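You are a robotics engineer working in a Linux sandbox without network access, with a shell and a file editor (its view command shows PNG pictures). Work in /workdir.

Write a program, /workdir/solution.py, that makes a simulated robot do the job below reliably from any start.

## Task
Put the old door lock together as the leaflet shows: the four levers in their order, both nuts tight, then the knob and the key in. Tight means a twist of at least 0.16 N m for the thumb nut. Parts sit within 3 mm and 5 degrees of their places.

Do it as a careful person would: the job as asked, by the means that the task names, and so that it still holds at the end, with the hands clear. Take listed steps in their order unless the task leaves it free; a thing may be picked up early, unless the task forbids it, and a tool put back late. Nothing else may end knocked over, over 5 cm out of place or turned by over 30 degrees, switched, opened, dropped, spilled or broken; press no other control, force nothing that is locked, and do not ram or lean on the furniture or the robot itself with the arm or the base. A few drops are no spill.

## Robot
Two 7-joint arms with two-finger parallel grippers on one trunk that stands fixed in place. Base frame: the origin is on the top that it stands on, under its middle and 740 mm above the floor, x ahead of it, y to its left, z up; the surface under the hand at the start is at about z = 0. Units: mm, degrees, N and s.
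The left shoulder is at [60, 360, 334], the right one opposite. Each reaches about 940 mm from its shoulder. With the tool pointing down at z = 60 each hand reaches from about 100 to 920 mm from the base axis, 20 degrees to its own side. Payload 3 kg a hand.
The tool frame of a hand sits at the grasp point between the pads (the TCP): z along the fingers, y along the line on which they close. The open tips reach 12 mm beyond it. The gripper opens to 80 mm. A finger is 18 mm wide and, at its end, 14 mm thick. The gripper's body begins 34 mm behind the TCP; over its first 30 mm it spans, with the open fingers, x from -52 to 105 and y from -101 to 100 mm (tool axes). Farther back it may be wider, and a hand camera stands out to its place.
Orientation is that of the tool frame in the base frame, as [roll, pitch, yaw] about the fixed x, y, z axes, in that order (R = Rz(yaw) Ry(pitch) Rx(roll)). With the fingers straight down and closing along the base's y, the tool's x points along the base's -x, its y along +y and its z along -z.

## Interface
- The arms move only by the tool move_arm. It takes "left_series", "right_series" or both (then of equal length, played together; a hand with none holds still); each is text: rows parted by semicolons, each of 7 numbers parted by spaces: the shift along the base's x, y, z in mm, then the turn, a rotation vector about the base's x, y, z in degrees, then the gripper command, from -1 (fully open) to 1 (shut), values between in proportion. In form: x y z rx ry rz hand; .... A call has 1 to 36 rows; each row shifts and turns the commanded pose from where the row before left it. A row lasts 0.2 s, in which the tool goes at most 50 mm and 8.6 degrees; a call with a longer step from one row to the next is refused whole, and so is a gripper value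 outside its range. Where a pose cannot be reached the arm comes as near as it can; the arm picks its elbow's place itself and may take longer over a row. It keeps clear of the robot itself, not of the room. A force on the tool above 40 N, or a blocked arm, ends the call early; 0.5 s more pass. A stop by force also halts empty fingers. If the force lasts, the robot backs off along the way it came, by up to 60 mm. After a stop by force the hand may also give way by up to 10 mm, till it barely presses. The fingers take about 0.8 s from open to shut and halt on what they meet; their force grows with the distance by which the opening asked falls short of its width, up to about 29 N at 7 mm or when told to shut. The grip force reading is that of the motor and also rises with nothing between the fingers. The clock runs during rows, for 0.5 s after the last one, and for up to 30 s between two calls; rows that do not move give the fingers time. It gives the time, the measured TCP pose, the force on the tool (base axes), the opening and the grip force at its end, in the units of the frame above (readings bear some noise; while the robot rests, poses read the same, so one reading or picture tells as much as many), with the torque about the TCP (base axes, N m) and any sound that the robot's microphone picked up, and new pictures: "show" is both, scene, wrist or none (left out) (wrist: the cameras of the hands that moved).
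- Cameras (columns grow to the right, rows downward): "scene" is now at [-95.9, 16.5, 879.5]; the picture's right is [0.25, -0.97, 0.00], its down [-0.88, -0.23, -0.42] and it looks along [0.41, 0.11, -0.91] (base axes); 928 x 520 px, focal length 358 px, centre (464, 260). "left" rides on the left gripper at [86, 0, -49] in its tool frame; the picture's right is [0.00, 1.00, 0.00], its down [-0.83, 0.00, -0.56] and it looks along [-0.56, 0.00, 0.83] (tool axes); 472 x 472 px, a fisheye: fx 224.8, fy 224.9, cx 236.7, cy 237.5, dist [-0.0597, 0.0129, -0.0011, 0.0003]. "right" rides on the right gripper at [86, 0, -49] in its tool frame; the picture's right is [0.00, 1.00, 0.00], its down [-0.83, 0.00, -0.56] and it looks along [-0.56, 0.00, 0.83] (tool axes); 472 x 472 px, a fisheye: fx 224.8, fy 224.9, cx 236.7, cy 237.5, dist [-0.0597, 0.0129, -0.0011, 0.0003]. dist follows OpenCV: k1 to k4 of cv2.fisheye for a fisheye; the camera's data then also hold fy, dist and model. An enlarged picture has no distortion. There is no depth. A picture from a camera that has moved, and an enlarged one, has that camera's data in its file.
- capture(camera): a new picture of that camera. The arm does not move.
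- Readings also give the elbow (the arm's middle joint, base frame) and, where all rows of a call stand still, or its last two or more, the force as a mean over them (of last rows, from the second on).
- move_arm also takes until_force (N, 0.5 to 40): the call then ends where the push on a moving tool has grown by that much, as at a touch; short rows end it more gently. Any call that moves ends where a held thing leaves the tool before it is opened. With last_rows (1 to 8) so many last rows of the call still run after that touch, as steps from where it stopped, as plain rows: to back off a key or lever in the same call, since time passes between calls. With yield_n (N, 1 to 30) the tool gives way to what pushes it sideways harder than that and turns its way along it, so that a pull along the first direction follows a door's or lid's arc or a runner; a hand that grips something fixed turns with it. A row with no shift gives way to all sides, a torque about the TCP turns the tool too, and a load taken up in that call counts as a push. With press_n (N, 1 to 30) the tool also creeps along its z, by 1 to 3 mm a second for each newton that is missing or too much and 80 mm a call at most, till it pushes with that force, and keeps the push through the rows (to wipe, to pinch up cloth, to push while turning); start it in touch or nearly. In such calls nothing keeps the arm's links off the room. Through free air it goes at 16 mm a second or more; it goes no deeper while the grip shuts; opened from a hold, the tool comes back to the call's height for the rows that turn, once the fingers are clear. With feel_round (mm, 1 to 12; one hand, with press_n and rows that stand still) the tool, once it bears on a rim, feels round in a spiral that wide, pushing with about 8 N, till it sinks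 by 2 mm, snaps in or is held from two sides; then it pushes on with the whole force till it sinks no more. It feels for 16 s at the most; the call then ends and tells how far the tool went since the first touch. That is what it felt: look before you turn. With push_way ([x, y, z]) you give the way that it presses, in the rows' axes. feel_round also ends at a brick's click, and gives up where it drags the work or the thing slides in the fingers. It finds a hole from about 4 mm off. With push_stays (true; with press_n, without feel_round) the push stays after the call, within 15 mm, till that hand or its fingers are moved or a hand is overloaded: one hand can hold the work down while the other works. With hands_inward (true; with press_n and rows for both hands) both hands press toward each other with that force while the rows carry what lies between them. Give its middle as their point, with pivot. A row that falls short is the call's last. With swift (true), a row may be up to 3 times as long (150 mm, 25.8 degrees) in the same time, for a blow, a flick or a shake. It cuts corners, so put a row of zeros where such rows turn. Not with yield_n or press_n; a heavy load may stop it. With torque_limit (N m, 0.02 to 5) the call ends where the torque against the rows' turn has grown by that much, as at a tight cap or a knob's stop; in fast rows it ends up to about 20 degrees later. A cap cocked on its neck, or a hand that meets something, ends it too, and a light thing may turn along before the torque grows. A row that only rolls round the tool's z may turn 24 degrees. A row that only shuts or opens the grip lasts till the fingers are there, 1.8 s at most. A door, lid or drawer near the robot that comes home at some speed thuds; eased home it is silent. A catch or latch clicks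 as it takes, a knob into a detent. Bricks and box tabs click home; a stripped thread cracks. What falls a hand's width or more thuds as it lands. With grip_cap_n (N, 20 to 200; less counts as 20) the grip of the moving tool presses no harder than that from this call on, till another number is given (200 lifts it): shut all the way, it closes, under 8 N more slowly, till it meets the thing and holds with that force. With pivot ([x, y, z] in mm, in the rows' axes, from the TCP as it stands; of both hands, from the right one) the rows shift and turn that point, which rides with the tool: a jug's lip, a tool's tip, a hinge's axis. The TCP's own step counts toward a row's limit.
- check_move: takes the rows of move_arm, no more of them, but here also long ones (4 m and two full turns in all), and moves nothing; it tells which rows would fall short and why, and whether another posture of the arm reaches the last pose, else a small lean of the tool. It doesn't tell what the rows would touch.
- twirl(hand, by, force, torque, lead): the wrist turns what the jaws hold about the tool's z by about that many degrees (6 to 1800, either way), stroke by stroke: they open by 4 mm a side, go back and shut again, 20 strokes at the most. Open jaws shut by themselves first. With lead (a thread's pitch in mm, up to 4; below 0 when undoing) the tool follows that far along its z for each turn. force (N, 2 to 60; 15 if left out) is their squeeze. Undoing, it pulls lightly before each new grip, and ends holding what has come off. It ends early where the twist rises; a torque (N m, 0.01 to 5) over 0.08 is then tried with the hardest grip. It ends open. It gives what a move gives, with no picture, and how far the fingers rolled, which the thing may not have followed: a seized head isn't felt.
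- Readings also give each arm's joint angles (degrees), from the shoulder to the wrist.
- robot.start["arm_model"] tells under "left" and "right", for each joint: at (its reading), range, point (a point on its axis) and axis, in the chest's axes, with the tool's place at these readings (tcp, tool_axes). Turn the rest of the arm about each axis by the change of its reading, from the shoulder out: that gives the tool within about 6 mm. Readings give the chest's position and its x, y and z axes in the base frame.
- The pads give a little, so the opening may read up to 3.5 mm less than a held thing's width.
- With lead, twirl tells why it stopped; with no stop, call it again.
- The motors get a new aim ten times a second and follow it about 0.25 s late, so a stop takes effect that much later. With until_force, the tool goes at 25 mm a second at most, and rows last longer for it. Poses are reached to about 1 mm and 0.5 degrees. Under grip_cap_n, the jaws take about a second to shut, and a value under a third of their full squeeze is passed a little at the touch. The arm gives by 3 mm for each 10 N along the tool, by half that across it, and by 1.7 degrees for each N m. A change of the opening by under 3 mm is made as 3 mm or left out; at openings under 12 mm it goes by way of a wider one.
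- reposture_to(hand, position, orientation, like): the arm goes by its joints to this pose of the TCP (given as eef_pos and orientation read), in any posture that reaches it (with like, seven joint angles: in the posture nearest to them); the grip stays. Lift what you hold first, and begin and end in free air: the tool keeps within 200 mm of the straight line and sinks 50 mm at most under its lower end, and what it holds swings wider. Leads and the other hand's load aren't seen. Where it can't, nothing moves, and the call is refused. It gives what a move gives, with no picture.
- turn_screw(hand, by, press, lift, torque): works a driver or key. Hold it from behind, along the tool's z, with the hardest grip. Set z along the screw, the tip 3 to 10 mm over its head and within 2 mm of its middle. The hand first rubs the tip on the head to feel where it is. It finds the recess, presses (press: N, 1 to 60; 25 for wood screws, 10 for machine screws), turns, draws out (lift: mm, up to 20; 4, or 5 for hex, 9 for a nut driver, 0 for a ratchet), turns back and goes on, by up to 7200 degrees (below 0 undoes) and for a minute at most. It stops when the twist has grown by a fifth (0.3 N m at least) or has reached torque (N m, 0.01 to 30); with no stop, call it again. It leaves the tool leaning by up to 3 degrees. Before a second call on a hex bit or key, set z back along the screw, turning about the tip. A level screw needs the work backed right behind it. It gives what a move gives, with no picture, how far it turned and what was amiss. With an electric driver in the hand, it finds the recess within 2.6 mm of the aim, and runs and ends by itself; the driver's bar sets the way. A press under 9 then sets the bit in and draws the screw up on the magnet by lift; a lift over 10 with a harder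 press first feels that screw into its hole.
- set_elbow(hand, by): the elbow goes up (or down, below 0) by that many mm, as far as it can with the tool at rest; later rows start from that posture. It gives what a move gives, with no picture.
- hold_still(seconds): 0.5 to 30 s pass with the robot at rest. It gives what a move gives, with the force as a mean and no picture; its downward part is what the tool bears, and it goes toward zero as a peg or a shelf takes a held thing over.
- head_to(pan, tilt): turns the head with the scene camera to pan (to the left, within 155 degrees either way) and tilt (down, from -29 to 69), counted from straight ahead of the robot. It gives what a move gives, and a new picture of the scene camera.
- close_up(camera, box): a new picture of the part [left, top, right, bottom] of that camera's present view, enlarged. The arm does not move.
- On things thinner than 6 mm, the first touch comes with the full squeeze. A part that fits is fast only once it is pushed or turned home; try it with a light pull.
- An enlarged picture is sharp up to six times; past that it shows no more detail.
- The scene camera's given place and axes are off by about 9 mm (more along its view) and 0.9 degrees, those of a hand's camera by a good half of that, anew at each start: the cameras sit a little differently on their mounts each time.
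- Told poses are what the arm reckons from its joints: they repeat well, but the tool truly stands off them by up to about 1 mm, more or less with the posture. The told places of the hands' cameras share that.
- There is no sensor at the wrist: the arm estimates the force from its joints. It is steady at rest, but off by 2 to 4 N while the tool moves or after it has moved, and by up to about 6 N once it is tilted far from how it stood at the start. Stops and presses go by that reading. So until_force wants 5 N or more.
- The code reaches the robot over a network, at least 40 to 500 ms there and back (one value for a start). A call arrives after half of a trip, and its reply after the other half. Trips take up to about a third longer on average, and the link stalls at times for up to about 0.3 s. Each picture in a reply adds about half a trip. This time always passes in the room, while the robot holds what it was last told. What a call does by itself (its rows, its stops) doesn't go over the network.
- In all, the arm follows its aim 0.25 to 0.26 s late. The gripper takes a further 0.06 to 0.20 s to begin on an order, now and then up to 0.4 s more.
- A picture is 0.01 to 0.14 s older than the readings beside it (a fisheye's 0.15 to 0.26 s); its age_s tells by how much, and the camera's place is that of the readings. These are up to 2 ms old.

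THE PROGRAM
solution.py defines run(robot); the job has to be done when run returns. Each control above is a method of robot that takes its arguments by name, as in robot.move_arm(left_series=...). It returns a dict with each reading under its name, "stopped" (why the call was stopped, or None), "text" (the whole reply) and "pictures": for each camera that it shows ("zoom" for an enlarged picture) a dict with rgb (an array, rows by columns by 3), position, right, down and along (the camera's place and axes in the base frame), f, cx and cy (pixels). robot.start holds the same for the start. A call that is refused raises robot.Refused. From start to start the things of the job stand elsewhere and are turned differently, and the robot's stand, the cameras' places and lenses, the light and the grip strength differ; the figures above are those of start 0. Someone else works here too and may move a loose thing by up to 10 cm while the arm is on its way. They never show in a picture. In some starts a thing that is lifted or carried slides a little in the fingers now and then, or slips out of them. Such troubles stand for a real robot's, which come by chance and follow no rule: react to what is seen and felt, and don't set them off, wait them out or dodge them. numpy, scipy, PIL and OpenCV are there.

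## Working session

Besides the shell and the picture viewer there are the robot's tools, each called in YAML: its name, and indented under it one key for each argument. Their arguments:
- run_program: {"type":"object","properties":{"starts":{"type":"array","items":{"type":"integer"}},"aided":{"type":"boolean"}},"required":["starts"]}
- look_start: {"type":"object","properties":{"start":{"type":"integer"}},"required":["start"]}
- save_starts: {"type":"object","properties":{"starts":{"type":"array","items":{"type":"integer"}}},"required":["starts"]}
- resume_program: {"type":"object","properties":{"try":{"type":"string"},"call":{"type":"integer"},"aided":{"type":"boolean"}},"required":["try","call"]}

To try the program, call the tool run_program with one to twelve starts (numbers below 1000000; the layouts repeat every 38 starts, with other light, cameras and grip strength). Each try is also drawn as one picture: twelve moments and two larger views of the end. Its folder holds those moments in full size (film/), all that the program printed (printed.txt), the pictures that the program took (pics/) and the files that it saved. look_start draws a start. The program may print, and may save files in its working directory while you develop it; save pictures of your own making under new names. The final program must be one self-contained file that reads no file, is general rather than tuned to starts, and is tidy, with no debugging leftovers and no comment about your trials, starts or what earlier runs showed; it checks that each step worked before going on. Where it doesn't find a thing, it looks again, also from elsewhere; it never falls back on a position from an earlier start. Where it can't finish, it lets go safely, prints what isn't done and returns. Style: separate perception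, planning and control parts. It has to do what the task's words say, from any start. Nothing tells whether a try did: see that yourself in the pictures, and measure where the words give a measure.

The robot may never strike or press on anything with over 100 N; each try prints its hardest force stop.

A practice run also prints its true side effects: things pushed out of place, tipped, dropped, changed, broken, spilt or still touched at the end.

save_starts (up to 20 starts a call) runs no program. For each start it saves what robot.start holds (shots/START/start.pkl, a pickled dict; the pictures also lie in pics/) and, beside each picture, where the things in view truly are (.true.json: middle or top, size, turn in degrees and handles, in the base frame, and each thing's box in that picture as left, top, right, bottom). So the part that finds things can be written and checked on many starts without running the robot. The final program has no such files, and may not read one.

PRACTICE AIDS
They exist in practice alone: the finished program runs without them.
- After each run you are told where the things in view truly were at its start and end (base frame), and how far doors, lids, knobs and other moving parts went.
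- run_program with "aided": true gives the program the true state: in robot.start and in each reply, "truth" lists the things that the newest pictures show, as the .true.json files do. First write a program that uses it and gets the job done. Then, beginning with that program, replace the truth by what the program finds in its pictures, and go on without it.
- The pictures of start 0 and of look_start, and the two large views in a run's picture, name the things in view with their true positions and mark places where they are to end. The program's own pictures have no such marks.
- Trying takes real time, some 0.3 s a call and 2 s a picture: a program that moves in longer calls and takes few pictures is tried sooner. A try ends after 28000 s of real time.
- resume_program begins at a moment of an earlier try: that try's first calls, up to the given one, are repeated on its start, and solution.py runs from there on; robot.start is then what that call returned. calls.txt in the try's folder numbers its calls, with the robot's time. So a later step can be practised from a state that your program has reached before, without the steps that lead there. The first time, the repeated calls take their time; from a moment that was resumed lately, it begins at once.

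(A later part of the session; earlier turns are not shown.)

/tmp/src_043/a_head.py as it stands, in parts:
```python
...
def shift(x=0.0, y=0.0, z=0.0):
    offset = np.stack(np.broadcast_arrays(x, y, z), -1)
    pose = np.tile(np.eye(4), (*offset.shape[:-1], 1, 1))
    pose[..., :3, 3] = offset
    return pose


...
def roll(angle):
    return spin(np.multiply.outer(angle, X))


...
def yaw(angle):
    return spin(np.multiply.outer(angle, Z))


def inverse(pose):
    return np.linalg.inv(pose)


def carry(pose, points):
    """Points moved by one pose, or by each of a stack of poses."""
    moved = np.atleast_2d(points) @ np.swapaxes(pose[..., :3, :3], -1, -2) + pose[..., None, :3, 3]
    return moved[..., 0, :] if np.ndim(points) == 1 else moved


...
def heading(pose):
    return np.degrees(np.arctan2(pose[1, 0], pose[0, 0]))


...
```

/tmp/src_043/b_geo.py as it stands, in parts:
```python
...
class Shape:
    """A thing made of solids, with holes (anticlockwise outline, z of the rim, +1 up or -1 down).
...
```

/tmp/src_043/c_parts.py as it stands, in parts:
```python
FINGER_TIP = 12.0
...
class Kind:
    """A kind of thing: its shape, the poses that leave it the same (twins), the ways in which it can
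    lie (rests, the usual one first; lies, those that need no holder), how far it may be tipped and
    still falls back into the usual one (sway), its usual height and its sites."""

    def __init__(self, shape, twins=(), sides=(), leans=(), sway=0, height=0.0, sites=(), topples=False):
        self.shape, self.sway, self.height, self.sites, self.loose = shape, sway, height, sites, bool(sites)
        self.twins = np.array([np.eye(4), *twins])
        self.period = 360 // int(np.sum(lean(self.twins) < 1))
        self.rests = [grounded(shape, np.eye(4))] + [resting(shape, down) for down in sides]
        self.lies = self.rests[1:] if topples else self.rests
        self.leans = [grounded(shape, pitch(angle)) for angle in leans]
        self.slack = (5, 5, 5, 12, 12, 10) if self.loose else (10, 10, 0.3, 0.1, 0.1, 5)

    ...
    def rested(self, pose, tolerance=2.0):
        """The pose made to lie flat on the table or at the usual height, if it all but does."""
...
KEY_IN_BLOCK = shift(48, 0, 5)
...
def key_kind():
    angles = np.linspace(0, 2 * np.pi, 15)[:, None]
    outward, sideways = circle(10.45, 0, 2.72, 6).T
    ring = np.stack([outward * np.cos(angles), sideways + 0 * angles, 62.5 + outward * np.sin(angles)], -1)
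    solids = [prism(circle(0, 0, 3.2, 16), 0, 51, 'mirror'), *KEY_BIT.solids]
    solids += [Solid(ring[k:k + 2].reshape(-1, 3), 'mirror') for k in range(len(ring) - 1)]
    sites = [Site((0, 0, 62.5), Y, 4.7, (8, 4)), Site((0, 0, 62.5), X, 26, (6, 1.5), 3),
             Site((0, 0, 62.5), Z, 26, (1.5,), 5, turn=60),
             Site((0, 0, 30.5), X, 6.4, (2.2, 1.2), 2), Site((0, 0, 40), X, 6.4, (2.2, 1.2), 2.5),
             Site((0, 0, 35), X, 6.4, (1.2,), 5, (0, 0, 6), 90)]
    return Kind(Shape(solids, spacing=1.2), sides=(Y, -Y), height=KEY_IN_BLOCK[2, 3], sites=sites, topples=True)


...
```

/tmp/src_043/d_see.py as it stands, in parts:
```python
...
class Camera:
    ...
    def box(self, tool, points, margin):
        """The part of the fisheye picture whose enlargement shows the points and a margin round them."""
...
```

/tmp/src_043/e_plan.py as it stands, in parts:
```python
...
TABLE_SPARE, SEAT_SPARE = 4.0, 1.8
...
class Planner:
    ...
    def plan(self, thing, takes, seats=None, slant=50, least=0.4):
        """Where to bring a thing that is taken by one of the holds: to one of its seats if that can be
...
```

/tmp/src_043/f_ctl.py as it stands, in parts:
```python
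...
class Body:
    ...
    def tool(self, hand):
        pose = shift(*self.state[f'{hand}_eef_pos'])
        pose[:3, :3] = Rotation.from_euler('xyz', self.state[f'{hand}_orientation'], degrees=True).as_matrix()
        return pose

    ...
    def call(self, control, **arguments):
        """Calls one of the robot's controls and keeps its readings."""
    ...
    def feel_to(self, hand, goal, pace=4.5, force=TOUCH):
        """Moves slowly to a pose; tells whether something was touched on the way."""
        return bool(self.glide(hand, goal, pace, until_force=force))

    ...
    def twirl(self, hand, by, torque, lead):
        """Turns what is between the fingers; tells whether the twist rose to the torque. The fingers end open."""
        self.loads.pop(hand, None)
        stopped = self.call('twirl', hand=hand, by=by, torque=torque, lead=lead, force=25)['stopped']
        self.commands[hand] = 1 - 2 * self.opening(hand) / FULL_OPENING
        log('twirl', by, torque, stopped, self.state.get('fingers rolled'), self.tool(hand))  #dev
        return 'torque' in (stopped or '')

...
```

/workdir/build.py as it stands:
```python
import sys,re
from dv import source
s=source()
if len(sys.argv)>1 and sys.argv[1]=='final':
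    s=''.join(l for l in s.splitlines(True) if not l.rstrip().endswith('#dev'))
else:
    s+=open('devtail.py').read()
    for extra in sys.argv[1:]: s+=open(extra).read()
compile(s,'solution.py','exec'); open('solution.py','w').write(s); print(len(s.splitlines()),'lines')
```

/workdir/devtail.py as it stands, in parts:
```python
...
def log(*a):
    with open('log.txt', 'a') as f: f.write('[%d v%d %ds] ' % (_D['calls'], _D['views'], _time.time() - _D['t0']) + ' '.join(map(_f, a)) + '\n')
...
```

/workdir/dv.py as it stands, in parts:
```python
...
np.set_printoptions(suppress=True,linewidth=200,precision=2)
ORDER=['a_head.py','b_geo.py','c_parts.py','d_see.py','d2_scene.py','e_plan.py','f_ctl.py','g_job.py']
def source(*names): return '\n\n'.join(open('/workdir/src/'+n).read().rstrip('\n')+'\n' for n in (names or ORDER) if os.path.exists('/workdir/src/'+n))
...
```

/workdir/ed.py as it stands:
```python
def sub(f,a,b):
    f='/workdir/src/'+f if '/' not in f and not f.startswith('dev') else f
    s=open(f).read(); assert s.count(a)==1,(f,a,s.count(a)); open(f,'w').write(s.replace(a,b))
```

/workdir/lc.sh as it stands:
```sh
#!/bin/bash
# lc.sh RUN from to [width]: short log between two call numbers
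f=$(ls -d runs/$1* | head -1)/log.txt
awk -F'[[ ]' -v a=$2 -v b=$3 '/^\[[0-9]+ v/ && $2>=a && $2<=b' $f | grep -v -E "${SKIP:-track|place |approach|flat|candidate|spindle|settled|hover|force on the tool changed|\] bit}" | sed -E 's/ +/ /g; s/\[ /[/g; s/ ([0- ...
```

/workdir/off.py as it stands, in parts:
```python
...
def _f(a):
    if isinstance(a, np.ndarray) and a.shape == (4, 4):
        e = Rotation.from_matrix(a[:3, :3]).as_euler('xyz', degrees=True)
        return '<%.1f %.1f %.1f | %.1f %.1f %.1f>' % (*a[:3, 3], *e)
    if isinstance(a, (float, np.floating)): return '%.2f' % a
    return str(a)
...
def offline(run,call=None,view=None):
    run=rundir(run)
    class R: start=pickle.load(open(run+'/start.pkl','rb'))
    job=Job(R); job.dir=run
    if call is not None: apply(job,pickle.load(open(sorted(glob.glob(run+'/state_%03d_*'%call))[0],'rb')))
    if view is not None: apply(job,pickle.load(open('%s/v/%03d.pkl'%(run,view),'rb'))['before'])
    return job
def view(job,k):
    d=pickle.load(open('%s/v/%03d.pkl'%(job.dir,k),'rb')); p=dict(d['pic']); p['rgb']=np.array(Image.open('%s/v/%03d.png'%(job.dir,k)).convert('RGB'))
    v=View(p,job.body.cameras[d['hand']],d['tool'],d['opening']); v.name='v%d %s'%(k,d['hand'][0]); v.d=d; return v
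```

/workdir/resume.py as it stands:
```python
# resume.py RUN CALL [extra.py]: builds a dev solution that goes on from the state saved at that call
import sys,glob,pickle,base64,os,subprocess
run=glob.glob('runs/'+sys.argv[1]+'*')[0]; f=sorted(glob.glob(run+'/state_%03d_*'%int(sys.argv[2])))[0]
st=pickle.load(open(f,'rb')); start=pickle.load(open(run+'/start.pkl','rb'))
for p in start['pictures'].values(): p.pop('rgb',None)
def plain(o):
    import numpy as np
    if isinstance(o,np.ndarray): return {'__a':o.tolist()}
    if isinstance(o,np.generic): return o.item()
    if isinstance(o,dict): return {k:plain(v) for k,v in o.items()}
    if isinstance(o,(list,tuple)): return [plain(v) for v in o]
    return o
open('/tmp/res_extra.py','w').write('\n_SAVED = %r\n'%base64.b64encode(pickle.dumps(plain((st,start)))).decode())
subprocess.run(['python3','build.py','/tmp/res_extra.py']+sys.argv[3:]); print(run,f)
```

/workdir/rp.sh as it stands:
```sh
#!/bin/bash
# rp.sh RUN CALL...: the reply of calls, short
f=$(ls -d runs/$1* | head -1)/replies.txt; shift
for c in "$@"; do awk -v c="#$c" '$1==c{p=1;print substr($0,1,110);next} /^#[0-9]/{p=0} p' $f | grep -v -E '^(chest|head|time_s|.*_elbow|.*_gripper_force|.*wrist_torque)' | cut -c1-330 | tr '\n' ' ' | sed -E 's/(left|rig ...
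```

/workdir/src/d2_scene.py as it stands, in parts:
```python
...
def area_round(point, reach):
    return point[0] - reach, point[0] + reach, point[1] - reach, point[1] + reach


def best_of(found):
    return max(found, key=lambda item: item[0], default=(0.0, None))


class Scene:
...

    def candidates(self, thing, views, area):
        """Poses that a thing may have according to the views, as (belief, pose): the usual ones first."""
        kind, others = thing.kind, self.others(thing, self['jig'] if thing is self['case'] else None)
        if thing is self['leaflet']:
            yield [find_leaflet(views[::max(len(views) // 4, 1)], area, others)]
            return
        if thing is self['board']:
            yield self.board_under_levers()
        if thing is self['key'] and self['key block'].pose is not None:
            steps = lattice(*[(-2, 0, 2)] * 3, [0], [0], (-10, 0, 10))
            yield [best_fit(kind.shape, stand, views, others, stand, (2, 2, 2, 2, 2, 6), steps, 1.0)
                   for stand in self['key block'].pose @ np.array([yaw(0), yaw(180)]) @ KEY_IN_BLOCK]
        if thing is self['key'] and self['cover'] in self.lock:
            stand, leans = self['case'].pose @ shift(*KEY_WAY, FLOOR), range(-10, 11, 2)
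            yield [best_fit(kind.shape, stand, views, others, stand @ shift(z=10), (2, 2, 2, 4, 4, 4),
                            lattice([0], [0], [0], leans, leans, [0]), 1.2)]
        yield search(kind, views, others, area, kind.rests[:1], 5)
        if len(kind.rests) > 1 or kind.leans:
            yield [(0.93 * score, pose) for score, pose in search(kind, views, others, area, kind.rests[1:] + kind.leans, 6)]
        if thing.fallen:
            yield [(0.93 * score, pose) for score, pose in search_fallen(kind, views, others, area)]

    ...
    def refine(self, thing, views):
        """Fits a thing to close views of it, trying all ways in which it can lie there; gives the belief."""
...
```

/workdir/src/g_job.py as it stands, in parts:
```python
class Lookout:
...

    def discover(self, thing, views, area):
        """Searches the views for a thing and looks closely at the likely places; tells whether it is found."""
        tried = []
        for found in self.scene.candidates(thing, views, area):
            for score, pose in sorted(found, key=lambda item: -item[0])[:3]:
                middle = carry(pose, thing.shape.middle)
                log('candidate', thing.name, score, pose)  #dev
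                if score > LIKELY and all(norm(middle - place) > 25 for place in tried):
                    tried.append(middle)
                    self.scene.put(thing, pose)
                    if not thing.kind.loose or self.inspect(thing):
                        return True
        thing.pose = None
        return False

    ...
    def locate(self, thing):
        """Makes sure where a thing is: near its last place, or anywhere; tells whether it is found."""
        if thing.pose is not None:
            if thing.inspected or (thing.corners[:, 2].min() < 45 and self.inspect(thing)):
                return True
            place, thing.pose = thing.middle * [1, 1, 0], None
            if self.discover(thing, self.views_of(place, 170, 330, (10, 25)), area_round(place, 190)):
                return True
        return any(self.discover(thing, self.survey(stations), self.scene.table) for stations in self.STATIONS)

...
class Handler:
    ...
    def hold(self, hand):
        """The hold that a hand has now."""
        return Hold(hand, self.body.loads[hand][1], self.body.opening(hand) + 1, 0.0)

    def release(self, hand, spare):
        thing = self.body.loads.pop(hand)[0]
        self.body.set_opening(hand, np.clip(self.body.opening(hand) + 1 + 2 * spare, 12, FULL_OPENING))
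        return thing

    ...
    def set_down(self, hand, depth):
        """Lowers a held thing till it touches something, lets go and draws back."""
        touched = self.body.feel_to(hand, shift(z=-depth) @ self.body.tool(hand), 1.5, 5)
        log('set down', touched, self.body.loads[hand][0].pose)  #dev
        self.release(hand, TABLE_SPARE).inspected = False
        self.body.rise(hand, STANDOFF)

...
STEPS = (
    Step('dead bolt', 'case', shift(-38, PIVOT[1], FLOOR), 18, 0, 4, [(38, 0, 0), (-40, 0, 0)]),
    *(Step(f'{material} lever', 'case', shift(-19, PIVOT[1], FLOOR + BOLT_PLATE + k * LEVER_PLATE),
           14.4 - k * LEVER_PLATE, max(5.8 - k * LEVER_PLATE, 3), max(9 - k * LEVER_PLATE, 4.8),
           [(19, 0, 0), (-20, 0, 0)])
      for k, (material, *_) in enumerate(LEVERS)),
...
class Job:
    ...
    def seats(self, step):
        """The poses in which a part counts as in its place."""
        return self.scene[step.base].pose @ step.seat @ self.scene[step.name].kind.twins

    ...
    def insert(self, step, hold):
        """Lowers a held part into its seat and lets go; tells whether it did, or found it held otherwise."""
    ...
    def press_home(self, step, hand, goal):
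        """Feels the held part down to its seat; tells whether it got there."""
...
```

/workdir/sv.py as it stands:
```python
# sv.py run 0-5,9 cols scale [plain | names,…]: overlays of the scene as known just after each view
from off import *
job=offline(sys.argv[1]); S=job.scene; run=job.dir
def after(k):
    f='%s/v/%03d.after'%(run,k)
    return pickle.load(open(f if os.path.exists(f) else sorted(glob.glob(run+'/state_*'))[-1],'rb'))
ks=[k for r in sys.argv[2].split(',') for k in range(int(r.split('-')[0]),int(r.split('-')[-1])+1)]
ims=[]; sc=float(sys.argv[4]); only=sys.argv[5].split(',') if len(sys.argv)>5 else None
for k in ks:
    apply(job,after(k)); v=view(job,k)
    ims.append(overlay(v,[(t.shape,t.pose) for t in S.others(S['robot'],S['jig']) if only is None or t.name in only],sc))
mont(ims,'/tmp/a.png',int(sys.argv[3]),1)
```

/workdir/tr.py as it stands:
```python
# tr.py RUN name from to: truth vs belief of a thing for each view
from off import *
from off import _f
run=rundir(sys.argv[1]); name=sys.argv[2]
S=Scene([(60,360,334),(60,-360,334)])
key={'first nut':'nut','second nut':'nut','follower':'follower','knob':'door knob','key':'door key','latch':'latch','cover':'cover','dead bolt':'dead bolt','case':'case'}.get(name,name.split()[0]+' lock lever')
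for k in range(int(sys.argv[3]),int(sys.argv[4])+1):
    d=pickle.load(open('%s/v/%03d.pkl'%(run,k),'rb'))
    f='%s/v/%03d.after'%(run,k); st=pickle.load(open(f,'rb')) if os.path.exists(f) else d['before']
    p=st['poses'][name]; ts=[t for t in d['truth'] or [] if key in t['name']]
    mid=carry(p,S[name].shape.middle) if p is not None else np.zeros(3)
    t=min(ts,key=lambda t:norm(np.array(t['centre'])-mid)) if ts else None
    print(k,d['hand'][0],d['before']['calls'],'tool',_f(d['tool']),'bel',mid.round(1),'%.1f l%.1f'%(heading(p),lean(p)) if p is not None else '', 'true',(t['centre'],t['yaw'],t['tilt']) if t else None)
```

View /tmp/a.png

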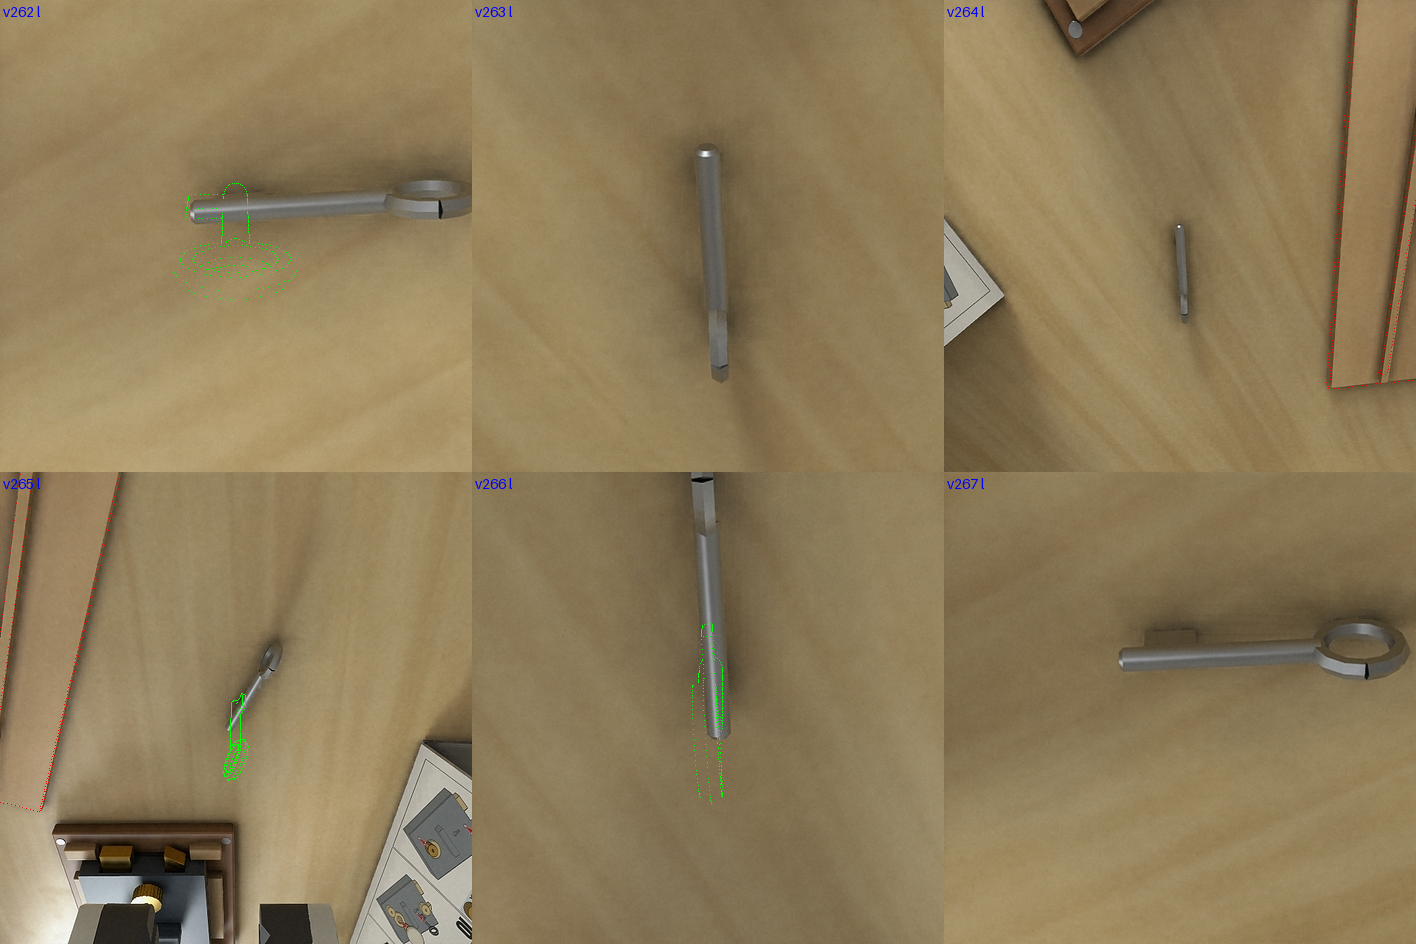

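```bash
cd /workdir && cat > /tmp/e1.py <<'EOF'
import sys; sys.path.insert(0,'/workdir')
from ed import sub
sub('d2_scene.py','''    def candidates(self, thing, views, area):
        """Poses that a thing may have according to the views, as (belief, pose): the usual ones first."""
''','''    def candidates(self, thing, views, area, any_way_up=False):
        """Poses that a thing may have according to the views, as (belief, pose): the usual ones first."""
''')
sub('d2_scene.py',"        if thing.fallen:\n","        if any_way_up or thing.fallen:\n")
sub('g_job.py',"    def discover(self, thing, views, area):","    def discover(self, thing, views, area, any_way_up=False):")
sub('g_job.py',"self.scene.candidates(thing, views, area):","self.scene.candidates(thing, views, area, any_way_up):")
sub('g_job.py',"(10, 25)), area_round(place, 190)):","(10, 25)), area_round(place, 190), True):")
sub('g_job.py',"""        self.release(hand, TABLE_SPARE).inspected = False
""","""        thing = self.release(hand, TABLE_SPARE)
        thing.inspected, thing.fallen = False, thing.fallen or thing.kind.rested(thing.pose, 8) is thing.pose or thing.kind.topples
""") if 0 else None
EOF
python3 /tmp/e1.py; cat > k1.py <<'EOF'
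from off import *
from off import _f
import time
job=offline('042_start14',view=264); vs=[view(job,k) for k in (264,265)]; key=job.scene['key']; key.pose=None
t=time.time()
for found in job.scene.candidates(key,vs,area_round((430,220),190),True):
    print(round(time.time()-t),[(round(s,2),_f(p),carry(p,key.shape.middle).round()) for s,p in sorted(found,key=lambda i:-i[0])[:2]])
key.pose=best_of(found)[1]
job.scene.refine(key,[view(job,k) for k in (266,267)]); print(_f(key.pose))
takes,spare=job.planner.takes(key); print(len(takes),spare)
p=job.planner.plan(key,takes,job.seats(STEPS[-1])); print(p.where,_f(p.hold.grip))
EOF
OPENBLAS_NUM_THREADS=1 python3 k1.py
```

```text
0 [(0.0, '<470.1 -246.7 5.0 | -0.0 0.0 -101.6>', array([ 470., -247.,   43.])), (0.0, '<489.4 -152.6 5.0 | 0.0 -0.0 78.4>', array([ 489., -153.,   43.]))]
0 [(0.0, '<355.4 27.7 15.3 | 1.0 -0.6 -90.0>', array([355.,  28.,  53.]))]
1 [(np.float64(0.5), '<430.0 222.5 -1.0 | 0.6 -1.3 -116.5>', array([430., 223.,  37.])), (np.float64(0.48), '<426.9 216.4 -1.6 | 0.6 0.6 -116.1>', array([426., 216.,  36.]))]
2 [(np.float64(0.32), '<424.7 211.3 9.2 | 89.3 -4.1 153.6>', array([441., 245.,  10.])), (np.float64(0.32), '<423.9 210.2 9.0 | -90.0 3.4 -26.3>', array([441., 244.,   9.]))]
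61 [(np.float64(0.62), '<566.9 184.4 11.8 | -38.6 -38.8 111.0>', array([552., 159.,  35.])), (np.float64(0.6), '<564.1 181.0 16.0 | -36.1 -34.8 106.5>', array([548., 158.,  41.]))]
refine key 0.00 <566.9 184.4 11.8 | -38.6 -38.8 111.0> [0. 0. 0. 0.]
<566.9 184.4 11.8 | -38.6 -38.8 111.0>
43 4.0
seat <2.0 0.0 66.0 | 180.0 -30.0 180.0>
```

```bash
cd /workdir && grep -n "topples\|\.lies\b" src/*.py | cut -c1-170 && cat > /tmp/e1.py <<'EOF'
import sys; sys.path.insert(0,'/workdir')
from ed import sub
sub('c_parts.py',"sites=(), topples=False):","sites=(), steady=slice(None)):")
sub('c_parts.py',"self.lies = self.rests[1:] if topples else self.rests","self.lies = self.rests[steady]")
sub('c_parts.py',"lie (rests, the usual one first; lies, those that need no holder), how","lie (rests, the usual one first; lies, the steady ones), how")
sub('c_parts.py',"    return Kind(Shape(solids, spacing=1.2), sides=(Y, -Y), height=KEY_IN_BLOCK[2, 3], sites=sites, topples=True)","    return Kind(Shape(solids, spacing=1.2), sides=(Y, -Y, -X), height=KEY_IN_BLOCK[2, 3], sites=sites,\n                steady=slice(1, 3))")
EOF
python3 /tmp/e1.py; cat > k1.py <<'EOF'
from off import *
from off import _f
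import time
job=offline('042_start14',view=262); key=job.scene['key']
job.scene.refine(key,[view(job,k) for k in (262,263)]); print(_f(key.pose))
job=offline('042_start14',view=264); vs=[view(job,k) for k in (264,265)]; key=job.scene['key']; key.pose=None
t=time.time()
for found in job.scene.candidates(key,vs,area_round((430,220),190)):
    print(round(time.time()-t),[(round(s,2),_f(p),carry(p,key.shape.middle).round()) for s,p in sorted(found,key=lambda i:-i[0])[:2]])
key.pose=best_of(found)[1]
job.scene.refine(key,[view(job,k) for k in (266,267)]); print(_f(key.pose))
takes,spare=job.planner.takes(key); print(len(takes),spare)
p=job.planner.plan(key,takes,job.seats(STEPS[-1])); print(p.where,_f(p.hold.grip))
EOF
OPENBLAS_NUM_THREADS=1 python3 k1.py
```

```text
src/c_parts.py:112:    def __init__(self, shape, twins=(), sides=(), leans=(), sway=0, height=0.0, sites=(), topples=False):
src/c_parts.py:117:        self.lies = self.rests[1:] if topples else self.rests
src/c_parts.py:291:    return Kind(Shape(solids, spacing=1.2), sides=(Y, -Y), height=KEY_IN_BLOCK[2, 3], sites=sites, topples=True)
src/e_plan.py:348:        usual = self.table_poses(thing, kind.lies[:1])
src/e_plan.py:356:            others = self.table_poses(thing, kind.lies[1:], 2)
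src/e_plan.py:359:        return (plan or self.stopover(thing, self.table_poses(thing, kind.lies, 3), takes, [], least)
refine key 0.64 <424.5 209.4 13.3 | 168.4 -89.4 74.8> [0.64 0.52 0.5  0.45 0.35 0.35]
flat? 0.67 0.69 <424.6 209.4 13.2 | 161.6 -90.0 81.7>
<424.6 209.4 13.2 | -116.7 -90.0 0.0>
0 [(0.0, '<470.1 -246.7 5.0 | -0.0 0.0 -101.6>', array([ 470., -247.,   43.])), (0.0, '<489.4 -152.6 5.0 | 0.0 -0.0 78.4>', array([ 489., -153.,   43.]))]
0 [(0.0, '<355.4 27.7 15.3 | 1.0 -0.6 -90.0>', array([355.,  28.,  53.]))]
1 [(np.float64(0.5), '<430.0 222.5 -1.0 | 0.6 -1.3 -116.5>', array([430., 223.,  37.])), (np.float64(0.48), '<426.9 216.4 -1.6 | 0.6 0.6 -116.1>', array([426., 216.,  36.]))]
3 [(np.float64(0.57), '<423.9 209.9 15.1 | 15.3 -87.7 -131.8>', array([441., 244.,  17.])), (np.float64(0.57), '<423.2 208.6 8.3 | 0.8 -87.9 -117.3>', array([440., 242.,  10.]))]
refine key 0.71 <424.5 208.8 11.6 | -6.0 -89.2 -110.5> [0.71 0.66 0.42 0.42 0.4  0.39]
flat? 0.59 0.71 <424.6 208.8 13.2 | -176.1 -90.0 59.7>
<424.5 208.8 13.2 | -116.5 -90.0 0.0>
56 4.0
seat <5.7 0.0 68.2 | 180.0 45.0 0.0><sys>:0: UserWarning: Gimbal lock detected. Setting third angle to zero since it is not possible to uniquely determine all angles.
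```

```bash
cd /workdir && SKIP="approach|stopped" ./lc.sh 042_start12 0 2000 170 | sed -n '/===== follower/,/===== knob/p' | grep -v "^.*plan \|then \|gap " | head -120
```

```text
[282 v105] ===== follower (480 MB)
[282 v105] sits? follower [153.27 59.34 -16.67 0.12 0.22 50.62]
[285 v106] track follower 0.86 [0.72 0.79 0. -0. 0. 0.07]
[287 v107] track follower 0.85 [0.84 0.21 0.01 0. 0. -0.19]
[292 v108] track follower 0.86 [-1.15 -0.4 1.22 0.02 0.51 -4.09]
[295 v110] track case 0.76 [-0.19 -0.39 -0.07 0.35 0.34 -0.09]
[295 v110] track follower 0.92 [0.23 -0.08 -0.13 -0.09 0.26 -0.8 ]
[298 v112] track case 0.70 [-0.11 -0.19 -0.45 -0.12 -0.18 0.22]
[298 v112] track follower 0.81 [-0.07 -0.01 0.06 -0.25 -0.03 0.09]
[298 v112] aim [-0.56 -0.04 -12.36 0.04 -0.02 -0.16] grip <-0.4 -0.8 22.3 | 179.8 0.5 64.8>
[299 v112] settled [0.24 -0.04 -5.96 0.04 -0.02 -0.16]
[299 v112] ===== hover follower (480 MB)
[300 v112] press [0.16 0.14 0.96 -0.04 0.02 0.16] [-0.8, -2.5, 5.5]
[304 v114] track case 0.76 [-0.02 0.15 0.34 0.07 0.1 -0.14]
[304 v114] track follower 0.73 [-0.19 0.42 0.27 -0.03 0.38 -0.05]
[304 v114] sits? follower [-0.19 0.42 0.27 -0.03 0.38 -0.05]
[304 v114] ===== latch (480 MB)
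[304 v114] sits? latch [-142.14 119.8 -16.34 -0.09 -0.13 11.81]
[308 v115] track latch 0.83 [0.42 0.84 0. 0. 0. 0.19]
[310 v116] track latch 0.70 [-0.31 1.86 0. 0. -0. 0.34]
[315 v117] track latch 0.59 [0.49 -2.03 0.87 -0.47 -0.2 0.08]
[315 v117] track latch 0.59 [0.46 -2.03 0.87 -0.45 -0.28 0.1 ]
[315 v117] track latch 0.53 [0.32 -2.04 -3.45 -3.71 -0.89 0.21]
[318 v119] track case 0.87 [0.21 0.3 -0.29 -0.65 0.14 0.07]
[318 v119] track latch 0.74 [0.09 -0.03 0.03 -0.08 0.05 0.01]
[321 v121] track case 0.90 [-0.1 -0.04 0.44 0.23 -0.07 -0.02]
[321 v121] track latch 0.70 [-0.04 -0.02 0.05 0.01 -0.09 0.03]
[321 v121] track latch 0.70 [-0.04 -0.02 0.05 0.01 -0.09 0.03]
[321 v121] track latch 0.70 [-0.04 -0.02 0.05 0.01 -0.09 0.03]
[321 v121] aim [1.05 -0.41 -26.34 -0.15 0.31 -0.09] grip <3.9 -0.1 12.3 | 179.9 0.6 -0.1>
[322 v121] settled [-0.05 0.19 -20.54 -0.15 0.41 -0.09]
[322 v121] ===== hover latch (480 MB)
[323 v121] press [0.35 0.11 1.14 -0.16 0.09 0.09] [-0.1, -1.5, 5.3]
[327 v123] track case 0.84 [0.59 -0.18 -0.08 -0.22 -0.04 -0.1 ]
[327 v123] track latch 0.85 [0.45 0.18 0.96 -0.75 -0.85 0. ]
[327 v123] sits? latch [0.45 0.18 0.96 -0.75 -0.85 0. ]
[327 v123] ===== cover (480 MB)
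[331 v126] track case 0.87 [-0.24 0. 0.51 0.25 -0.06 0.01]
[331 v126] track black lever 0.96 [-0.07 0.11 0.61 1.43 -0.3 0.7 ]
[331 v126] sits? black lever [-0.07 0.11 0.61 1.43 -0.3 0.7 ]
[335 v129] track case 0.87 [-0.19 -0.14 -0.89 0.2 0.04 -0. ]
[335 v129] track follower 0.79 [0.22 1.31 -1.49 1.37 -0.51 0.09]
[335 v129] sits? follower [0.22 1.31 -1.49 1.37 -0.51 0.09]
[335 v129] sits? cover [-169.88 -238.26 -34.05 0.17 0.02 119.78]
[341 v130] track cover 0.81 [-0.3 -0.23 0. -0. -0. -0.04]
[342 v130] TROUBLE the fingers do not get to the cover 
[350 v132] refine cover 0.59 <130 -189.3 -1.5 | 1.3 0.5 30.4> [0.59 0.59
[350 v132] flat? 0.53 0.59 <130.1 -189.8 0 | 0 0 30.3>
[350 v132] sits? cover [-169.77 -239.12 -34.05 0.17 0.02 120.17]
[356 v133] track cover 0.76 [-0.19 0.44 0. -0. 0. -0.56]
[358 v134] track cover 0.77 [0.17 0.61 -0.01 0. -0. 0.06]
[364 v135] track cover 0.16 [-1.03 -0.64 -1.77 2.81 -4.73 -0.11]
[364 v135] track cover 0.55 [0.86 0.32 -0.08 9.52 -16.44 0.07]
[364 v135] track cover 0.11 [7.23 4.68 -17.39 17.06 -29.05 -0.39]
[367 v136] track case 0.57 [0.28 -0.46 0.16 -0.08 -0.05 0.02]
[367 v136] track case 0.57 [0.28 -0.46 0.16 -0.08 -0.05 0.02]
[370 v138] track cover 0.71 [-0.27 0.37 -0.31 -3.25 -0.01 0.27]
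[373 v140] track cover 0.71 [-0.04 -0.05 -0.02 -0.01 0.03 0.11]
[373 v140] aim [-0.2 -0.38 -23.67 0.29 0.1 -0.35] grip <5.3 0.4 19 | 179.9 37.3 -0.5>
[376 v140] settled [-0.1 0.12 -17.27 0.39 0.1 -0.35]
[376 v140] ===== hover cover (480 MB)
[377 v140] press [-0.5 0.68 0.07 0.01 0.22 -0.11] [0.8, 0.5, -3]
[381 v142] track cover 0.64 [0.25 -0.48 0.04 0.1 -0.12 -0.48]
[381 v142] track cover 0.64 [0.25 -0.48 0.04 0.1 -0.12 -0.48]
[381 v142] sits? cover [0.25 -0.48 0.04 0.1 -0.12 -0.48]
[381 v142] ===== first nut (480 MB)
[381 v142] sits? first nut [-51.58 -330.05 -37.04 0.17 -0.06 3.42]
[381 v142] sits? first nut [-51.58 -330.05 -37.04 0.17 -0.06 3.42]
[386 v143] track first nut 0.83 [-0.64 -0.64 0. -0. 0. -1.66]
[388 v144] track first nut 0.67 [-0.27 -0.53 0.01 -0. 0. -2.42]
[394 v145] track first nut 0.71 [0.3 0.51 -0.17 -0.06 0.16 0.97]
[397 v147] track cover 0.67 [0.17 1.21 0.35 0.24 -0.01 0.18]
[397 v147] track cover 0.62 [0.12 -0.06 0.27 0.54 -0.03 0.23]
[397 v147] track first nut 0.91 [-0.11 0.22 0.18 0.08 0.14 0.18]
[400 v149] track cover 0.55 [-0.13 -0.31 -0.13 -0.11 -0.02 -0.18]
[400 v149] track cover 0.55 [-0.13 -0.31 -0.13 -0.11 -0.02 -0.18]
[400 v149] track first nut 0.90 [-0.02 -0. 0. -0.09 -0.03 0.3 ]
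[400 v149] aim [0.01 -0.26 -20.92 0.04 0.08 -0. ] grip <-0.5 -0.7 17.2 | 179.8 -0.1 58.5>
[406 v149] settled [-0.89 -0.76 -15.02 0.06 -0.37 -0. ]
[406 v149] ===== hover first nut (480 MB)
[407 v149] press [0.09 0.16 4.82 0.04 -0.03 0. ] [-0.5, 0.6, 0.5]
[408 v149] twirl 720 0.25 None 720.00 <305.4 108.1 58.1 | -179.5 -0.5 -61.5>
[410 v149] twirl 720 0.25 None 720.00 <304.7 108 52.3 | -179.5 0.1 -61.5>
[412 v149] twirl 720 0.25 the twist at the wrist rose to the torque asked for 506.00 <304.6 107.9 52 | 180 0.8 5.8>
[415 v151] track cover 0.51 [-1.82 0.12 -0.06 -0.19 0.2 0.01]
[415 v151] track cover 0.65 [-0. 1.39 2.01 -1.02 0.37 0.44]
[415 v151] track first nut 0.78 [0.62 -1.12 0.02 0.28 -0.31 -0.65]
[415 v151] sits? first nut [0.62 -1.12 0.02 0.28 -0.31 -0.65]
[415 v151] ===== second nut (480 MB)
[415 v151] sits? second nut [54.74 -375.96 -40.72 1.07 -0.38 2.54]
[415 v151] sits? second nut [54.74 -375.96 -40.72 1.07 -0.38 2.54]
[417 v151] REFUSED reposture_to was refused: it found no way there; nothing moved {'hand': 'left', 'position': [321.5276837725686, -381.1114225634622, 82.19999999999999],
[419 v152] track second nut 0.75 [0.22 -0.13 0. 0. -0. -2.64]
[421 v153] track second nut 0.65 [0.51 -0.58 0. 0. -0. -0.16]
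[427 v154] track second nut 0.91 [-1.31 0.03 0.19 0.12 -0.25 0.4 ]
[430 v156] track cover 0.78 [-0.76 0.26 -0.24 -0.33 -0.35 0.03]
[430 v156] track second nut 0.86 [0.07 -0.22 -0.09 -0.16 0.03 0.23]
[433 v158] track cover 0.82 [-0.6 0.3 -0.06 0.08 0.04 0.11]
[433 v158] track second nut 0.86 [-0.02 0. -0.03 0. 0.05 0.34]
[433 v158] aim [-0.42 0.39 -20.87 -0.1 -0.25 0.01] grip <1.2 -0.1 17.1 | -179.9 -0.4 179>
[439 v158] settled [0.18 0.79 -15.17 -0.1 -0.25 0.01]
[439 v158] ===== hover second nut (480 MB)
[440 v158] press [0.62 -0.99 6.97 0.1 0.25 -0.01] [1.8, -1.5, -0.8]
[441 v158] twirl 720 0.25 None 720.00 <265.2 -6 63.1 | 179.6 -1.1 -90.6>
[443 v158] twirl 720 0.25 the twist at the wrist rose to the torque asked for 290.00 <264.9 -5.8 56.4 | 180 0 1.7>
[446 v160] track cover 0.82 [0.13 -0.24 -0.16 -0.13 0.27 -0.27]
[446 v160] track second nut 0.87 [0.03 -0.82 -0.07 0.55 0.42 1.18]
[446 v160] sits? second nut [0.03 -0.82 -0.07 0.55 0.42 1.18]
[446 v160] ===== knob (480 MB)
```

```bash
cd /workdir && for n in follower cover; do OPENBLAS_NUM_THREADS=1 python3 tr.py 042_start12 $n 126 160 | awk '{print $1,$2,$3,$(NF-4),$(NF-3),$(NF-2),$(NF-1),$NF}' | awk '{k=$4 $5 $6 $7 $8} k!=p{print} {p=k}'; echo; done; ./rp.sh 042_start12 408 409 410 411 412 | cut -c1-60,250-700; OPENBLAS_NUM_THREADS=1 python3 sv.py 042_start12 140,141,145,147,149,154 3 1 follower
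```

```text
126 r 333 ([299.0, 10.0, 27.0], 90.0, 0)
140 l 380 ([300.0, 10.0, 27.0], 90.0, 0)
149 l 414 ([298.0, 10.0, 28.0], 85.0, 12)
158 l 445 ([297.0, 11.0, 28.0], 81.0, 14)

126 r 333 ([130.0, -189.0, 9.0], 30.0, 0)
134 l 364 ([130.0, -187.0, 72.0], 30.0, 19)
135 l 367 ([301.0, 125.0, 143.0], -90.0, 3)
136 l 369 ([300.0, 50.0, 108.0], -90.0, 3)
138 l 372 ([301.0, 50.0, 67.0], -90.0, 0)
140 l 380 ([300.0, 50.0, 43.0], -90.0, 0)
149 l 414 ([299.0, 51.0, 45.0], -90.0, 1)

#408 twirl {'hand': 'left', 'by': 720, 'torque': 0.25, 'lead.7, 43.5, 160.0, -50.3, 13.3, -159.2] eef_pos: [365.3, -576.7, 496.6] orientation: [-179.9, -17.9, 165.2] contact_force: [0.1, -1.4, 1.5] mean force: [0.15, -1.45, 1.5] finger_gap: 11.6 joint angles: [-32.8, -21.2, 0.5, 114.4, -5.4, 103.9, -18.0] fingers rolled: 720.0 strokes: 5 
#409 move_arm {'series': '0.036 -0.098 -1.569 0.067 0.226 -0, 159.2, -50.3, 14.4, -159.4] eef_pos: [365.3, -576.7, 496.6] orientation: [-179.9, -17.9, 165.2] contact_force: [0.2, -1.5, 1.5] finger_gap: 11.6 joint angles: [-32.8, -21.2, 0.5, 114.4, -5.4, 103.8, -18.0] left joints allow a turn about the tool's z of: [60.0, -360.0] 
#410 twirl {'hand': 'left', 'by': 720, 'torque': 0.25, 'lead 17.8, 45.9, 158.5, -56.9, 15.8, -154.2] eef_pos: [365.3, -576.7, 496.6] orientation: [-179.9, -17.9, 165.2] contact_force: [0.2, -1.5, 1.5] mean force: [0.14, -1.54, 1.49] finger_gap: 11.6 joint angles: [-32.7, -21.2, 0.5, 114.4, -5.4, 103.9, -18.0] fingers rolled: 720.0 strokes: 5 
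#411 move_arm {'series': '0.809 -0.195 1.094 -0.326 0.392 0..6, 15.5, -155.8] eef_pos: [365.3, -576.7, 496.6] orientation: [-179.9, -17.9, 165.2] contact_force: [0.0, -1.5, 1.5] finger_gap: 11.6 joint angles: [-32.7, -21.2, 0.5, 114.4, -5.4, 103.9, -18.0] left joints allow a turn about the tool's z of: [60.0, -360.0] 
#412 twirl {'hand': 'left', 'by': 720, 'torque': 0.25, 'lead, 38.8, 159.9, -45.1, 12.5, -96.3] eef_pos: [365.3, -576.7, 496.6] orientation: [-179.9, -17.9, 165.2] contact_force: [-0.1, -1.7, 1.7] mean force: [-0.04, -1.67, 1.56] finger_gap: 11.6 joint angles: [-32.7, -21.2, 0.5, 114.4, -5.4, 103.9, -18.0] fingers rolled: 506.0 strokes: 5 stopped: the twist at the wrist rose to the torque asked for 
```

View /tmp/a.png

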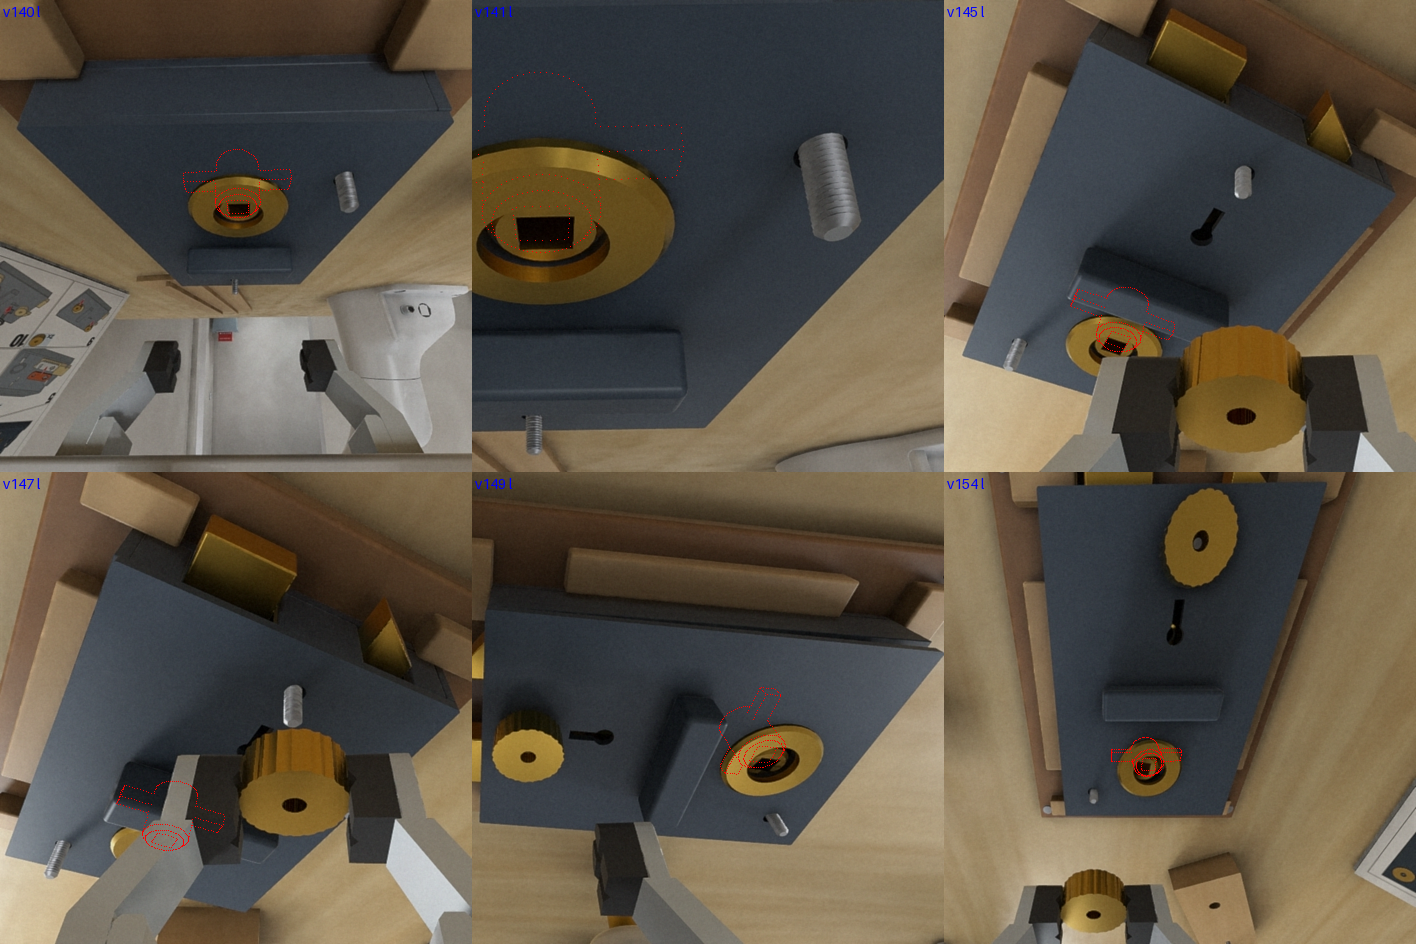

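```bash
cd /workdir && grep -A32 "^#408 \|^#410 \|^#412 " runs/042_start12/replies.txt | grep -E "^#|time_s|left_eef|left_contact|left_wrist|left_finger|left_joint a|sound|mean" | cut -c1-150; cat > x_nut.py <<'EOF'

def _tt(job, what):
    b = job.body
    r = b.call('close_up', camera='right', box=b.cameras['right'].box(b.tool('right'), job.scene['case'].corners, 30))
    t = {t['name']: (t['centre'], t['yaw'], t['tilt']) for t in r.get('truth') or [] if any(k in t['name'] for k in ('cover', 'follower', 'case'))}
    log('TT', what, b.tool('left'), b.state['left_contact_force'], t)

def experiment(job):
    b, s, step = job.body, job.scene, job.to_do[0]
    hand = 'left'; nut, grip = b.loads[hand]
    seat = job.seat(step); seat = seat @ yaw(heading(inverse(seat) @ nut.pose)); goal = seat @ grip
    job.press_home(step, hand, goal); _tt(job, 'pressed')
    for k in range(4):
        done = b.twirl(hand, 720, 0.25, 1.0); _tt(job, 'twirled')
        if done: break
        deep = shift(*carry(job.seat(step), (FINGER_TIP + 4) * Z)) @ yaw(heading(b.tool(hand))) @ roll(180)
        b.feel_to(hand, deep, 2); _tt(job, 'deep')
EOF
ls runs/042_start12/state_4*; python3 resume.py 042_start12 406 x_nut.py
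```

```text
#408 twirl {'hand': 'left', 'by': 720, 'torque': 0.25, 'lead': 1.0, 'force': 25}
time_s: 776.0
left_eef_pos: [305.4, 108.1, 58.1]
left_contact_force: [1.7, 0.1, 0.5]
left_mean force: [1.64, -0.02, 0.31]
left_wrist_torque: [0.14, 0.0, -0.11]
left_finger_gap: 37.8
left_joint angles: [-9.8, 14.7, 43.5, 160.0, -50.3, 13.3, -159.2]
right_mean force: [0.15, -1.45, 1.5]
#409 move_arm {'left_series': '0.036 -0.098 -1.569 0.067 0.226 -0.001 0.055;0.036 -0.098 -1.569 0.067 0.226 -0.001 0.055;0.036 -0.098 -1.569 0.067 0.2
time_s: 777.2
left_eef_pos: [304.8, 107.7, 53.1]
left_contact_force: [2.0, 3.4, -0.8]
left_wrist_torque: [-0.19, -0.01, -0.16]
left_finger_gap: 37.8
#410 twirl {'hand': 'left', 'by': 720, 'torque': 0.25, 'lead': 1.0, 'force': 25}
time_s: 828.1
left_eef_pos: [304.7, 108.0, 52.3]
left_contact_force: [-1.0, 1.1, -2.6]
left_mean force: [-1.01, 1.06, -2.52]
left_wrist_torque: [-0.13, -0.16, -0.02]
left_finger_gap: 37.8
left_joint angles: [-13.2, 17.8, 45.9, 158.5, -56.9, 15.8, -154.2]
right_mean force: [0.14, -1.54, 1.49]
#411 move_arm {'left_series': '0.809 -0.195 1.094 -0.326 0.392 0.000 0.055', 'until_force': 6.0}
time_s: 828.9
left_eef_pos: [304.7, 108.2, 53.2]
left_contact_force: [1.1, -0.9, -2.6]
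left_wrist_torque: [0.08, 0.08, -0.05]
left_finger_gap: 37.8
#412 twirl {'hand': 'left', 'by': 720, 'torque': 0.25, 'lead': 1.0, 'force': 25}
time_s: 876.3
left_eef_pos: [304.6, 107.9, 52.0]
left_contact_force: [0.0, 1.0, -0.8]
left_mean force: [0.05, 0.97, -0.61]
left_wrist_torque: [-0.19, -0.15, 0.01]
left_finger_gap: 37.8
left_joint angles: [-4.4, 15.1, 38.8, 159.9, -45.1, 12.5, -96.3]
right_mean force: [-0.04, -1.67, 1.56]
#413 move_arm {'left_series': '0.000 0.000 15.000 0.000 0.000 0.000 0.055;0.000 0.000 15.000 0.000 0.000 0.000 0.055;0.000 0.000 15.000 0.000 0.000 0.
time_s: 877.8
left_eef_pos: [305.0, 108.3, 97.2]
left_contact_force: [0.1, 0.1, 0.2]
left_wrist_torque: [-0.11, 0.09, -0.21]
left_finger_gap: 37.8
runs/042_start12/state_406_hover_first_nut.pkl
runs/042_start12/state_415_second_nut.pkl
runs/042_start12/state_439_hover_second_nut.pkl
runs/042_start12/state_446_knob.pkl
runs/042_start12/state_479_hover_knob.pkl
runs/042_start12/state_487_hover_knob.pkl
runs/042_start12/state_495_hover_knob.pkl
2649 lines
runs/042_start12 runs/042_start12/state_406_hover_first_nut.pkl
```

resume_program:
  try: "runs/042_start12"
  call: 406
  aided: true

```text
start 12: the program ran to its end; ended at 895 s after 16 calls; force stops 0; side effects: none; picture: runs/045_start12/film.png
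truly, at the start (base frame, mm): dead bolt middle [391.0, 402.0, 20.0], turned -174.0 degrees; brass lock lever middle [345.0, 422.0, 16.0], turned 8.0 degrees; steel lock lever middle [359.0, 323.0, 16.0], turned 8.0 degrees; copper lock lever middle [338.0, 471.0, 16.0], turned 8.0 degrees; black lock lever middle [352.0, 372.0, 16.0], turned 8.0 degrees; latch bolt middle [182.0, 186.0, 6.0], turned -78.0 degrees; brass follower middle [453.0, 70.0, 11.0], turned 140.0 degrees; lock cover middle [130.0, -189.0, 9.0], turned 30.0 degrees; white door knob middle [148.0, 34.0, 33.0], turned 105.0 degrees; iron door key middle [420.0, -229.0, 43.0], turned -65.0 degrees; thumb nut middle [253.0, -223.0, 8.0], turned -141.0 degrees; thumb nut middle [322.0, -381.0, 8.0], turned 149.0 degrees; leaflet middle [601.0, 92.0, 133.0], turned -86.0 degrees; knob block middle [400.0, -185.0, 13.0], turned -65.0 degrees; lock parts board middle [358.0, 348.0, 8.0], turned -82.0 degrees; lock case middle [300.0, 50.0, 30.0], turned -90.0 degrees
truly, at the end (base frame, mm): dead bolt middle [277.0, 88.0, 24.0], turned -89.0 degrees; brass lock lever middle [277.0, 69.0, 20.0], turned -88.0 degrees; steel lock lever middle [278.0, 69.0, 23.0], turned -88.0 degrees; copper lock lever middle [277.0, 69.0, 25.0], turned -88.0 degrees; black lock lever middle [278.0, 69.0, 28.0], turned -88.0 degrees; latch bolt middle [324.0, 67.0, 22.0], turned -90.0 degrees; brass follower middle [301.0, 10.0, 27.0], turned 92.0 degrees; lock cover middle [301.0, 51.0, 43.0], turned -90.0 degrees; white door knob middle [148.0, 34.0, 33.0], turned 105.0 degrees; iron door key middle [420.0, -229.0, 43.0], turned -65.0 degrees; thumb nut middle [305.0, 108.0, 45.0], turned -92.0 degrees; thumb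 nut middle [322.0, -381.0, 8.0], turned 149.0 degrees; lock case middle [300.0, 50.0, 30.0], turned -90.0 degrees; lock parts board middle [358.0, 348.0, 8.0], turned -82.0 degrees; leaflet middle [601.0, 92.0, 133.0], turned -86.0 degrees; knob block middle [400.0, -185.0, 13.0], turned -65.0 degrees
```

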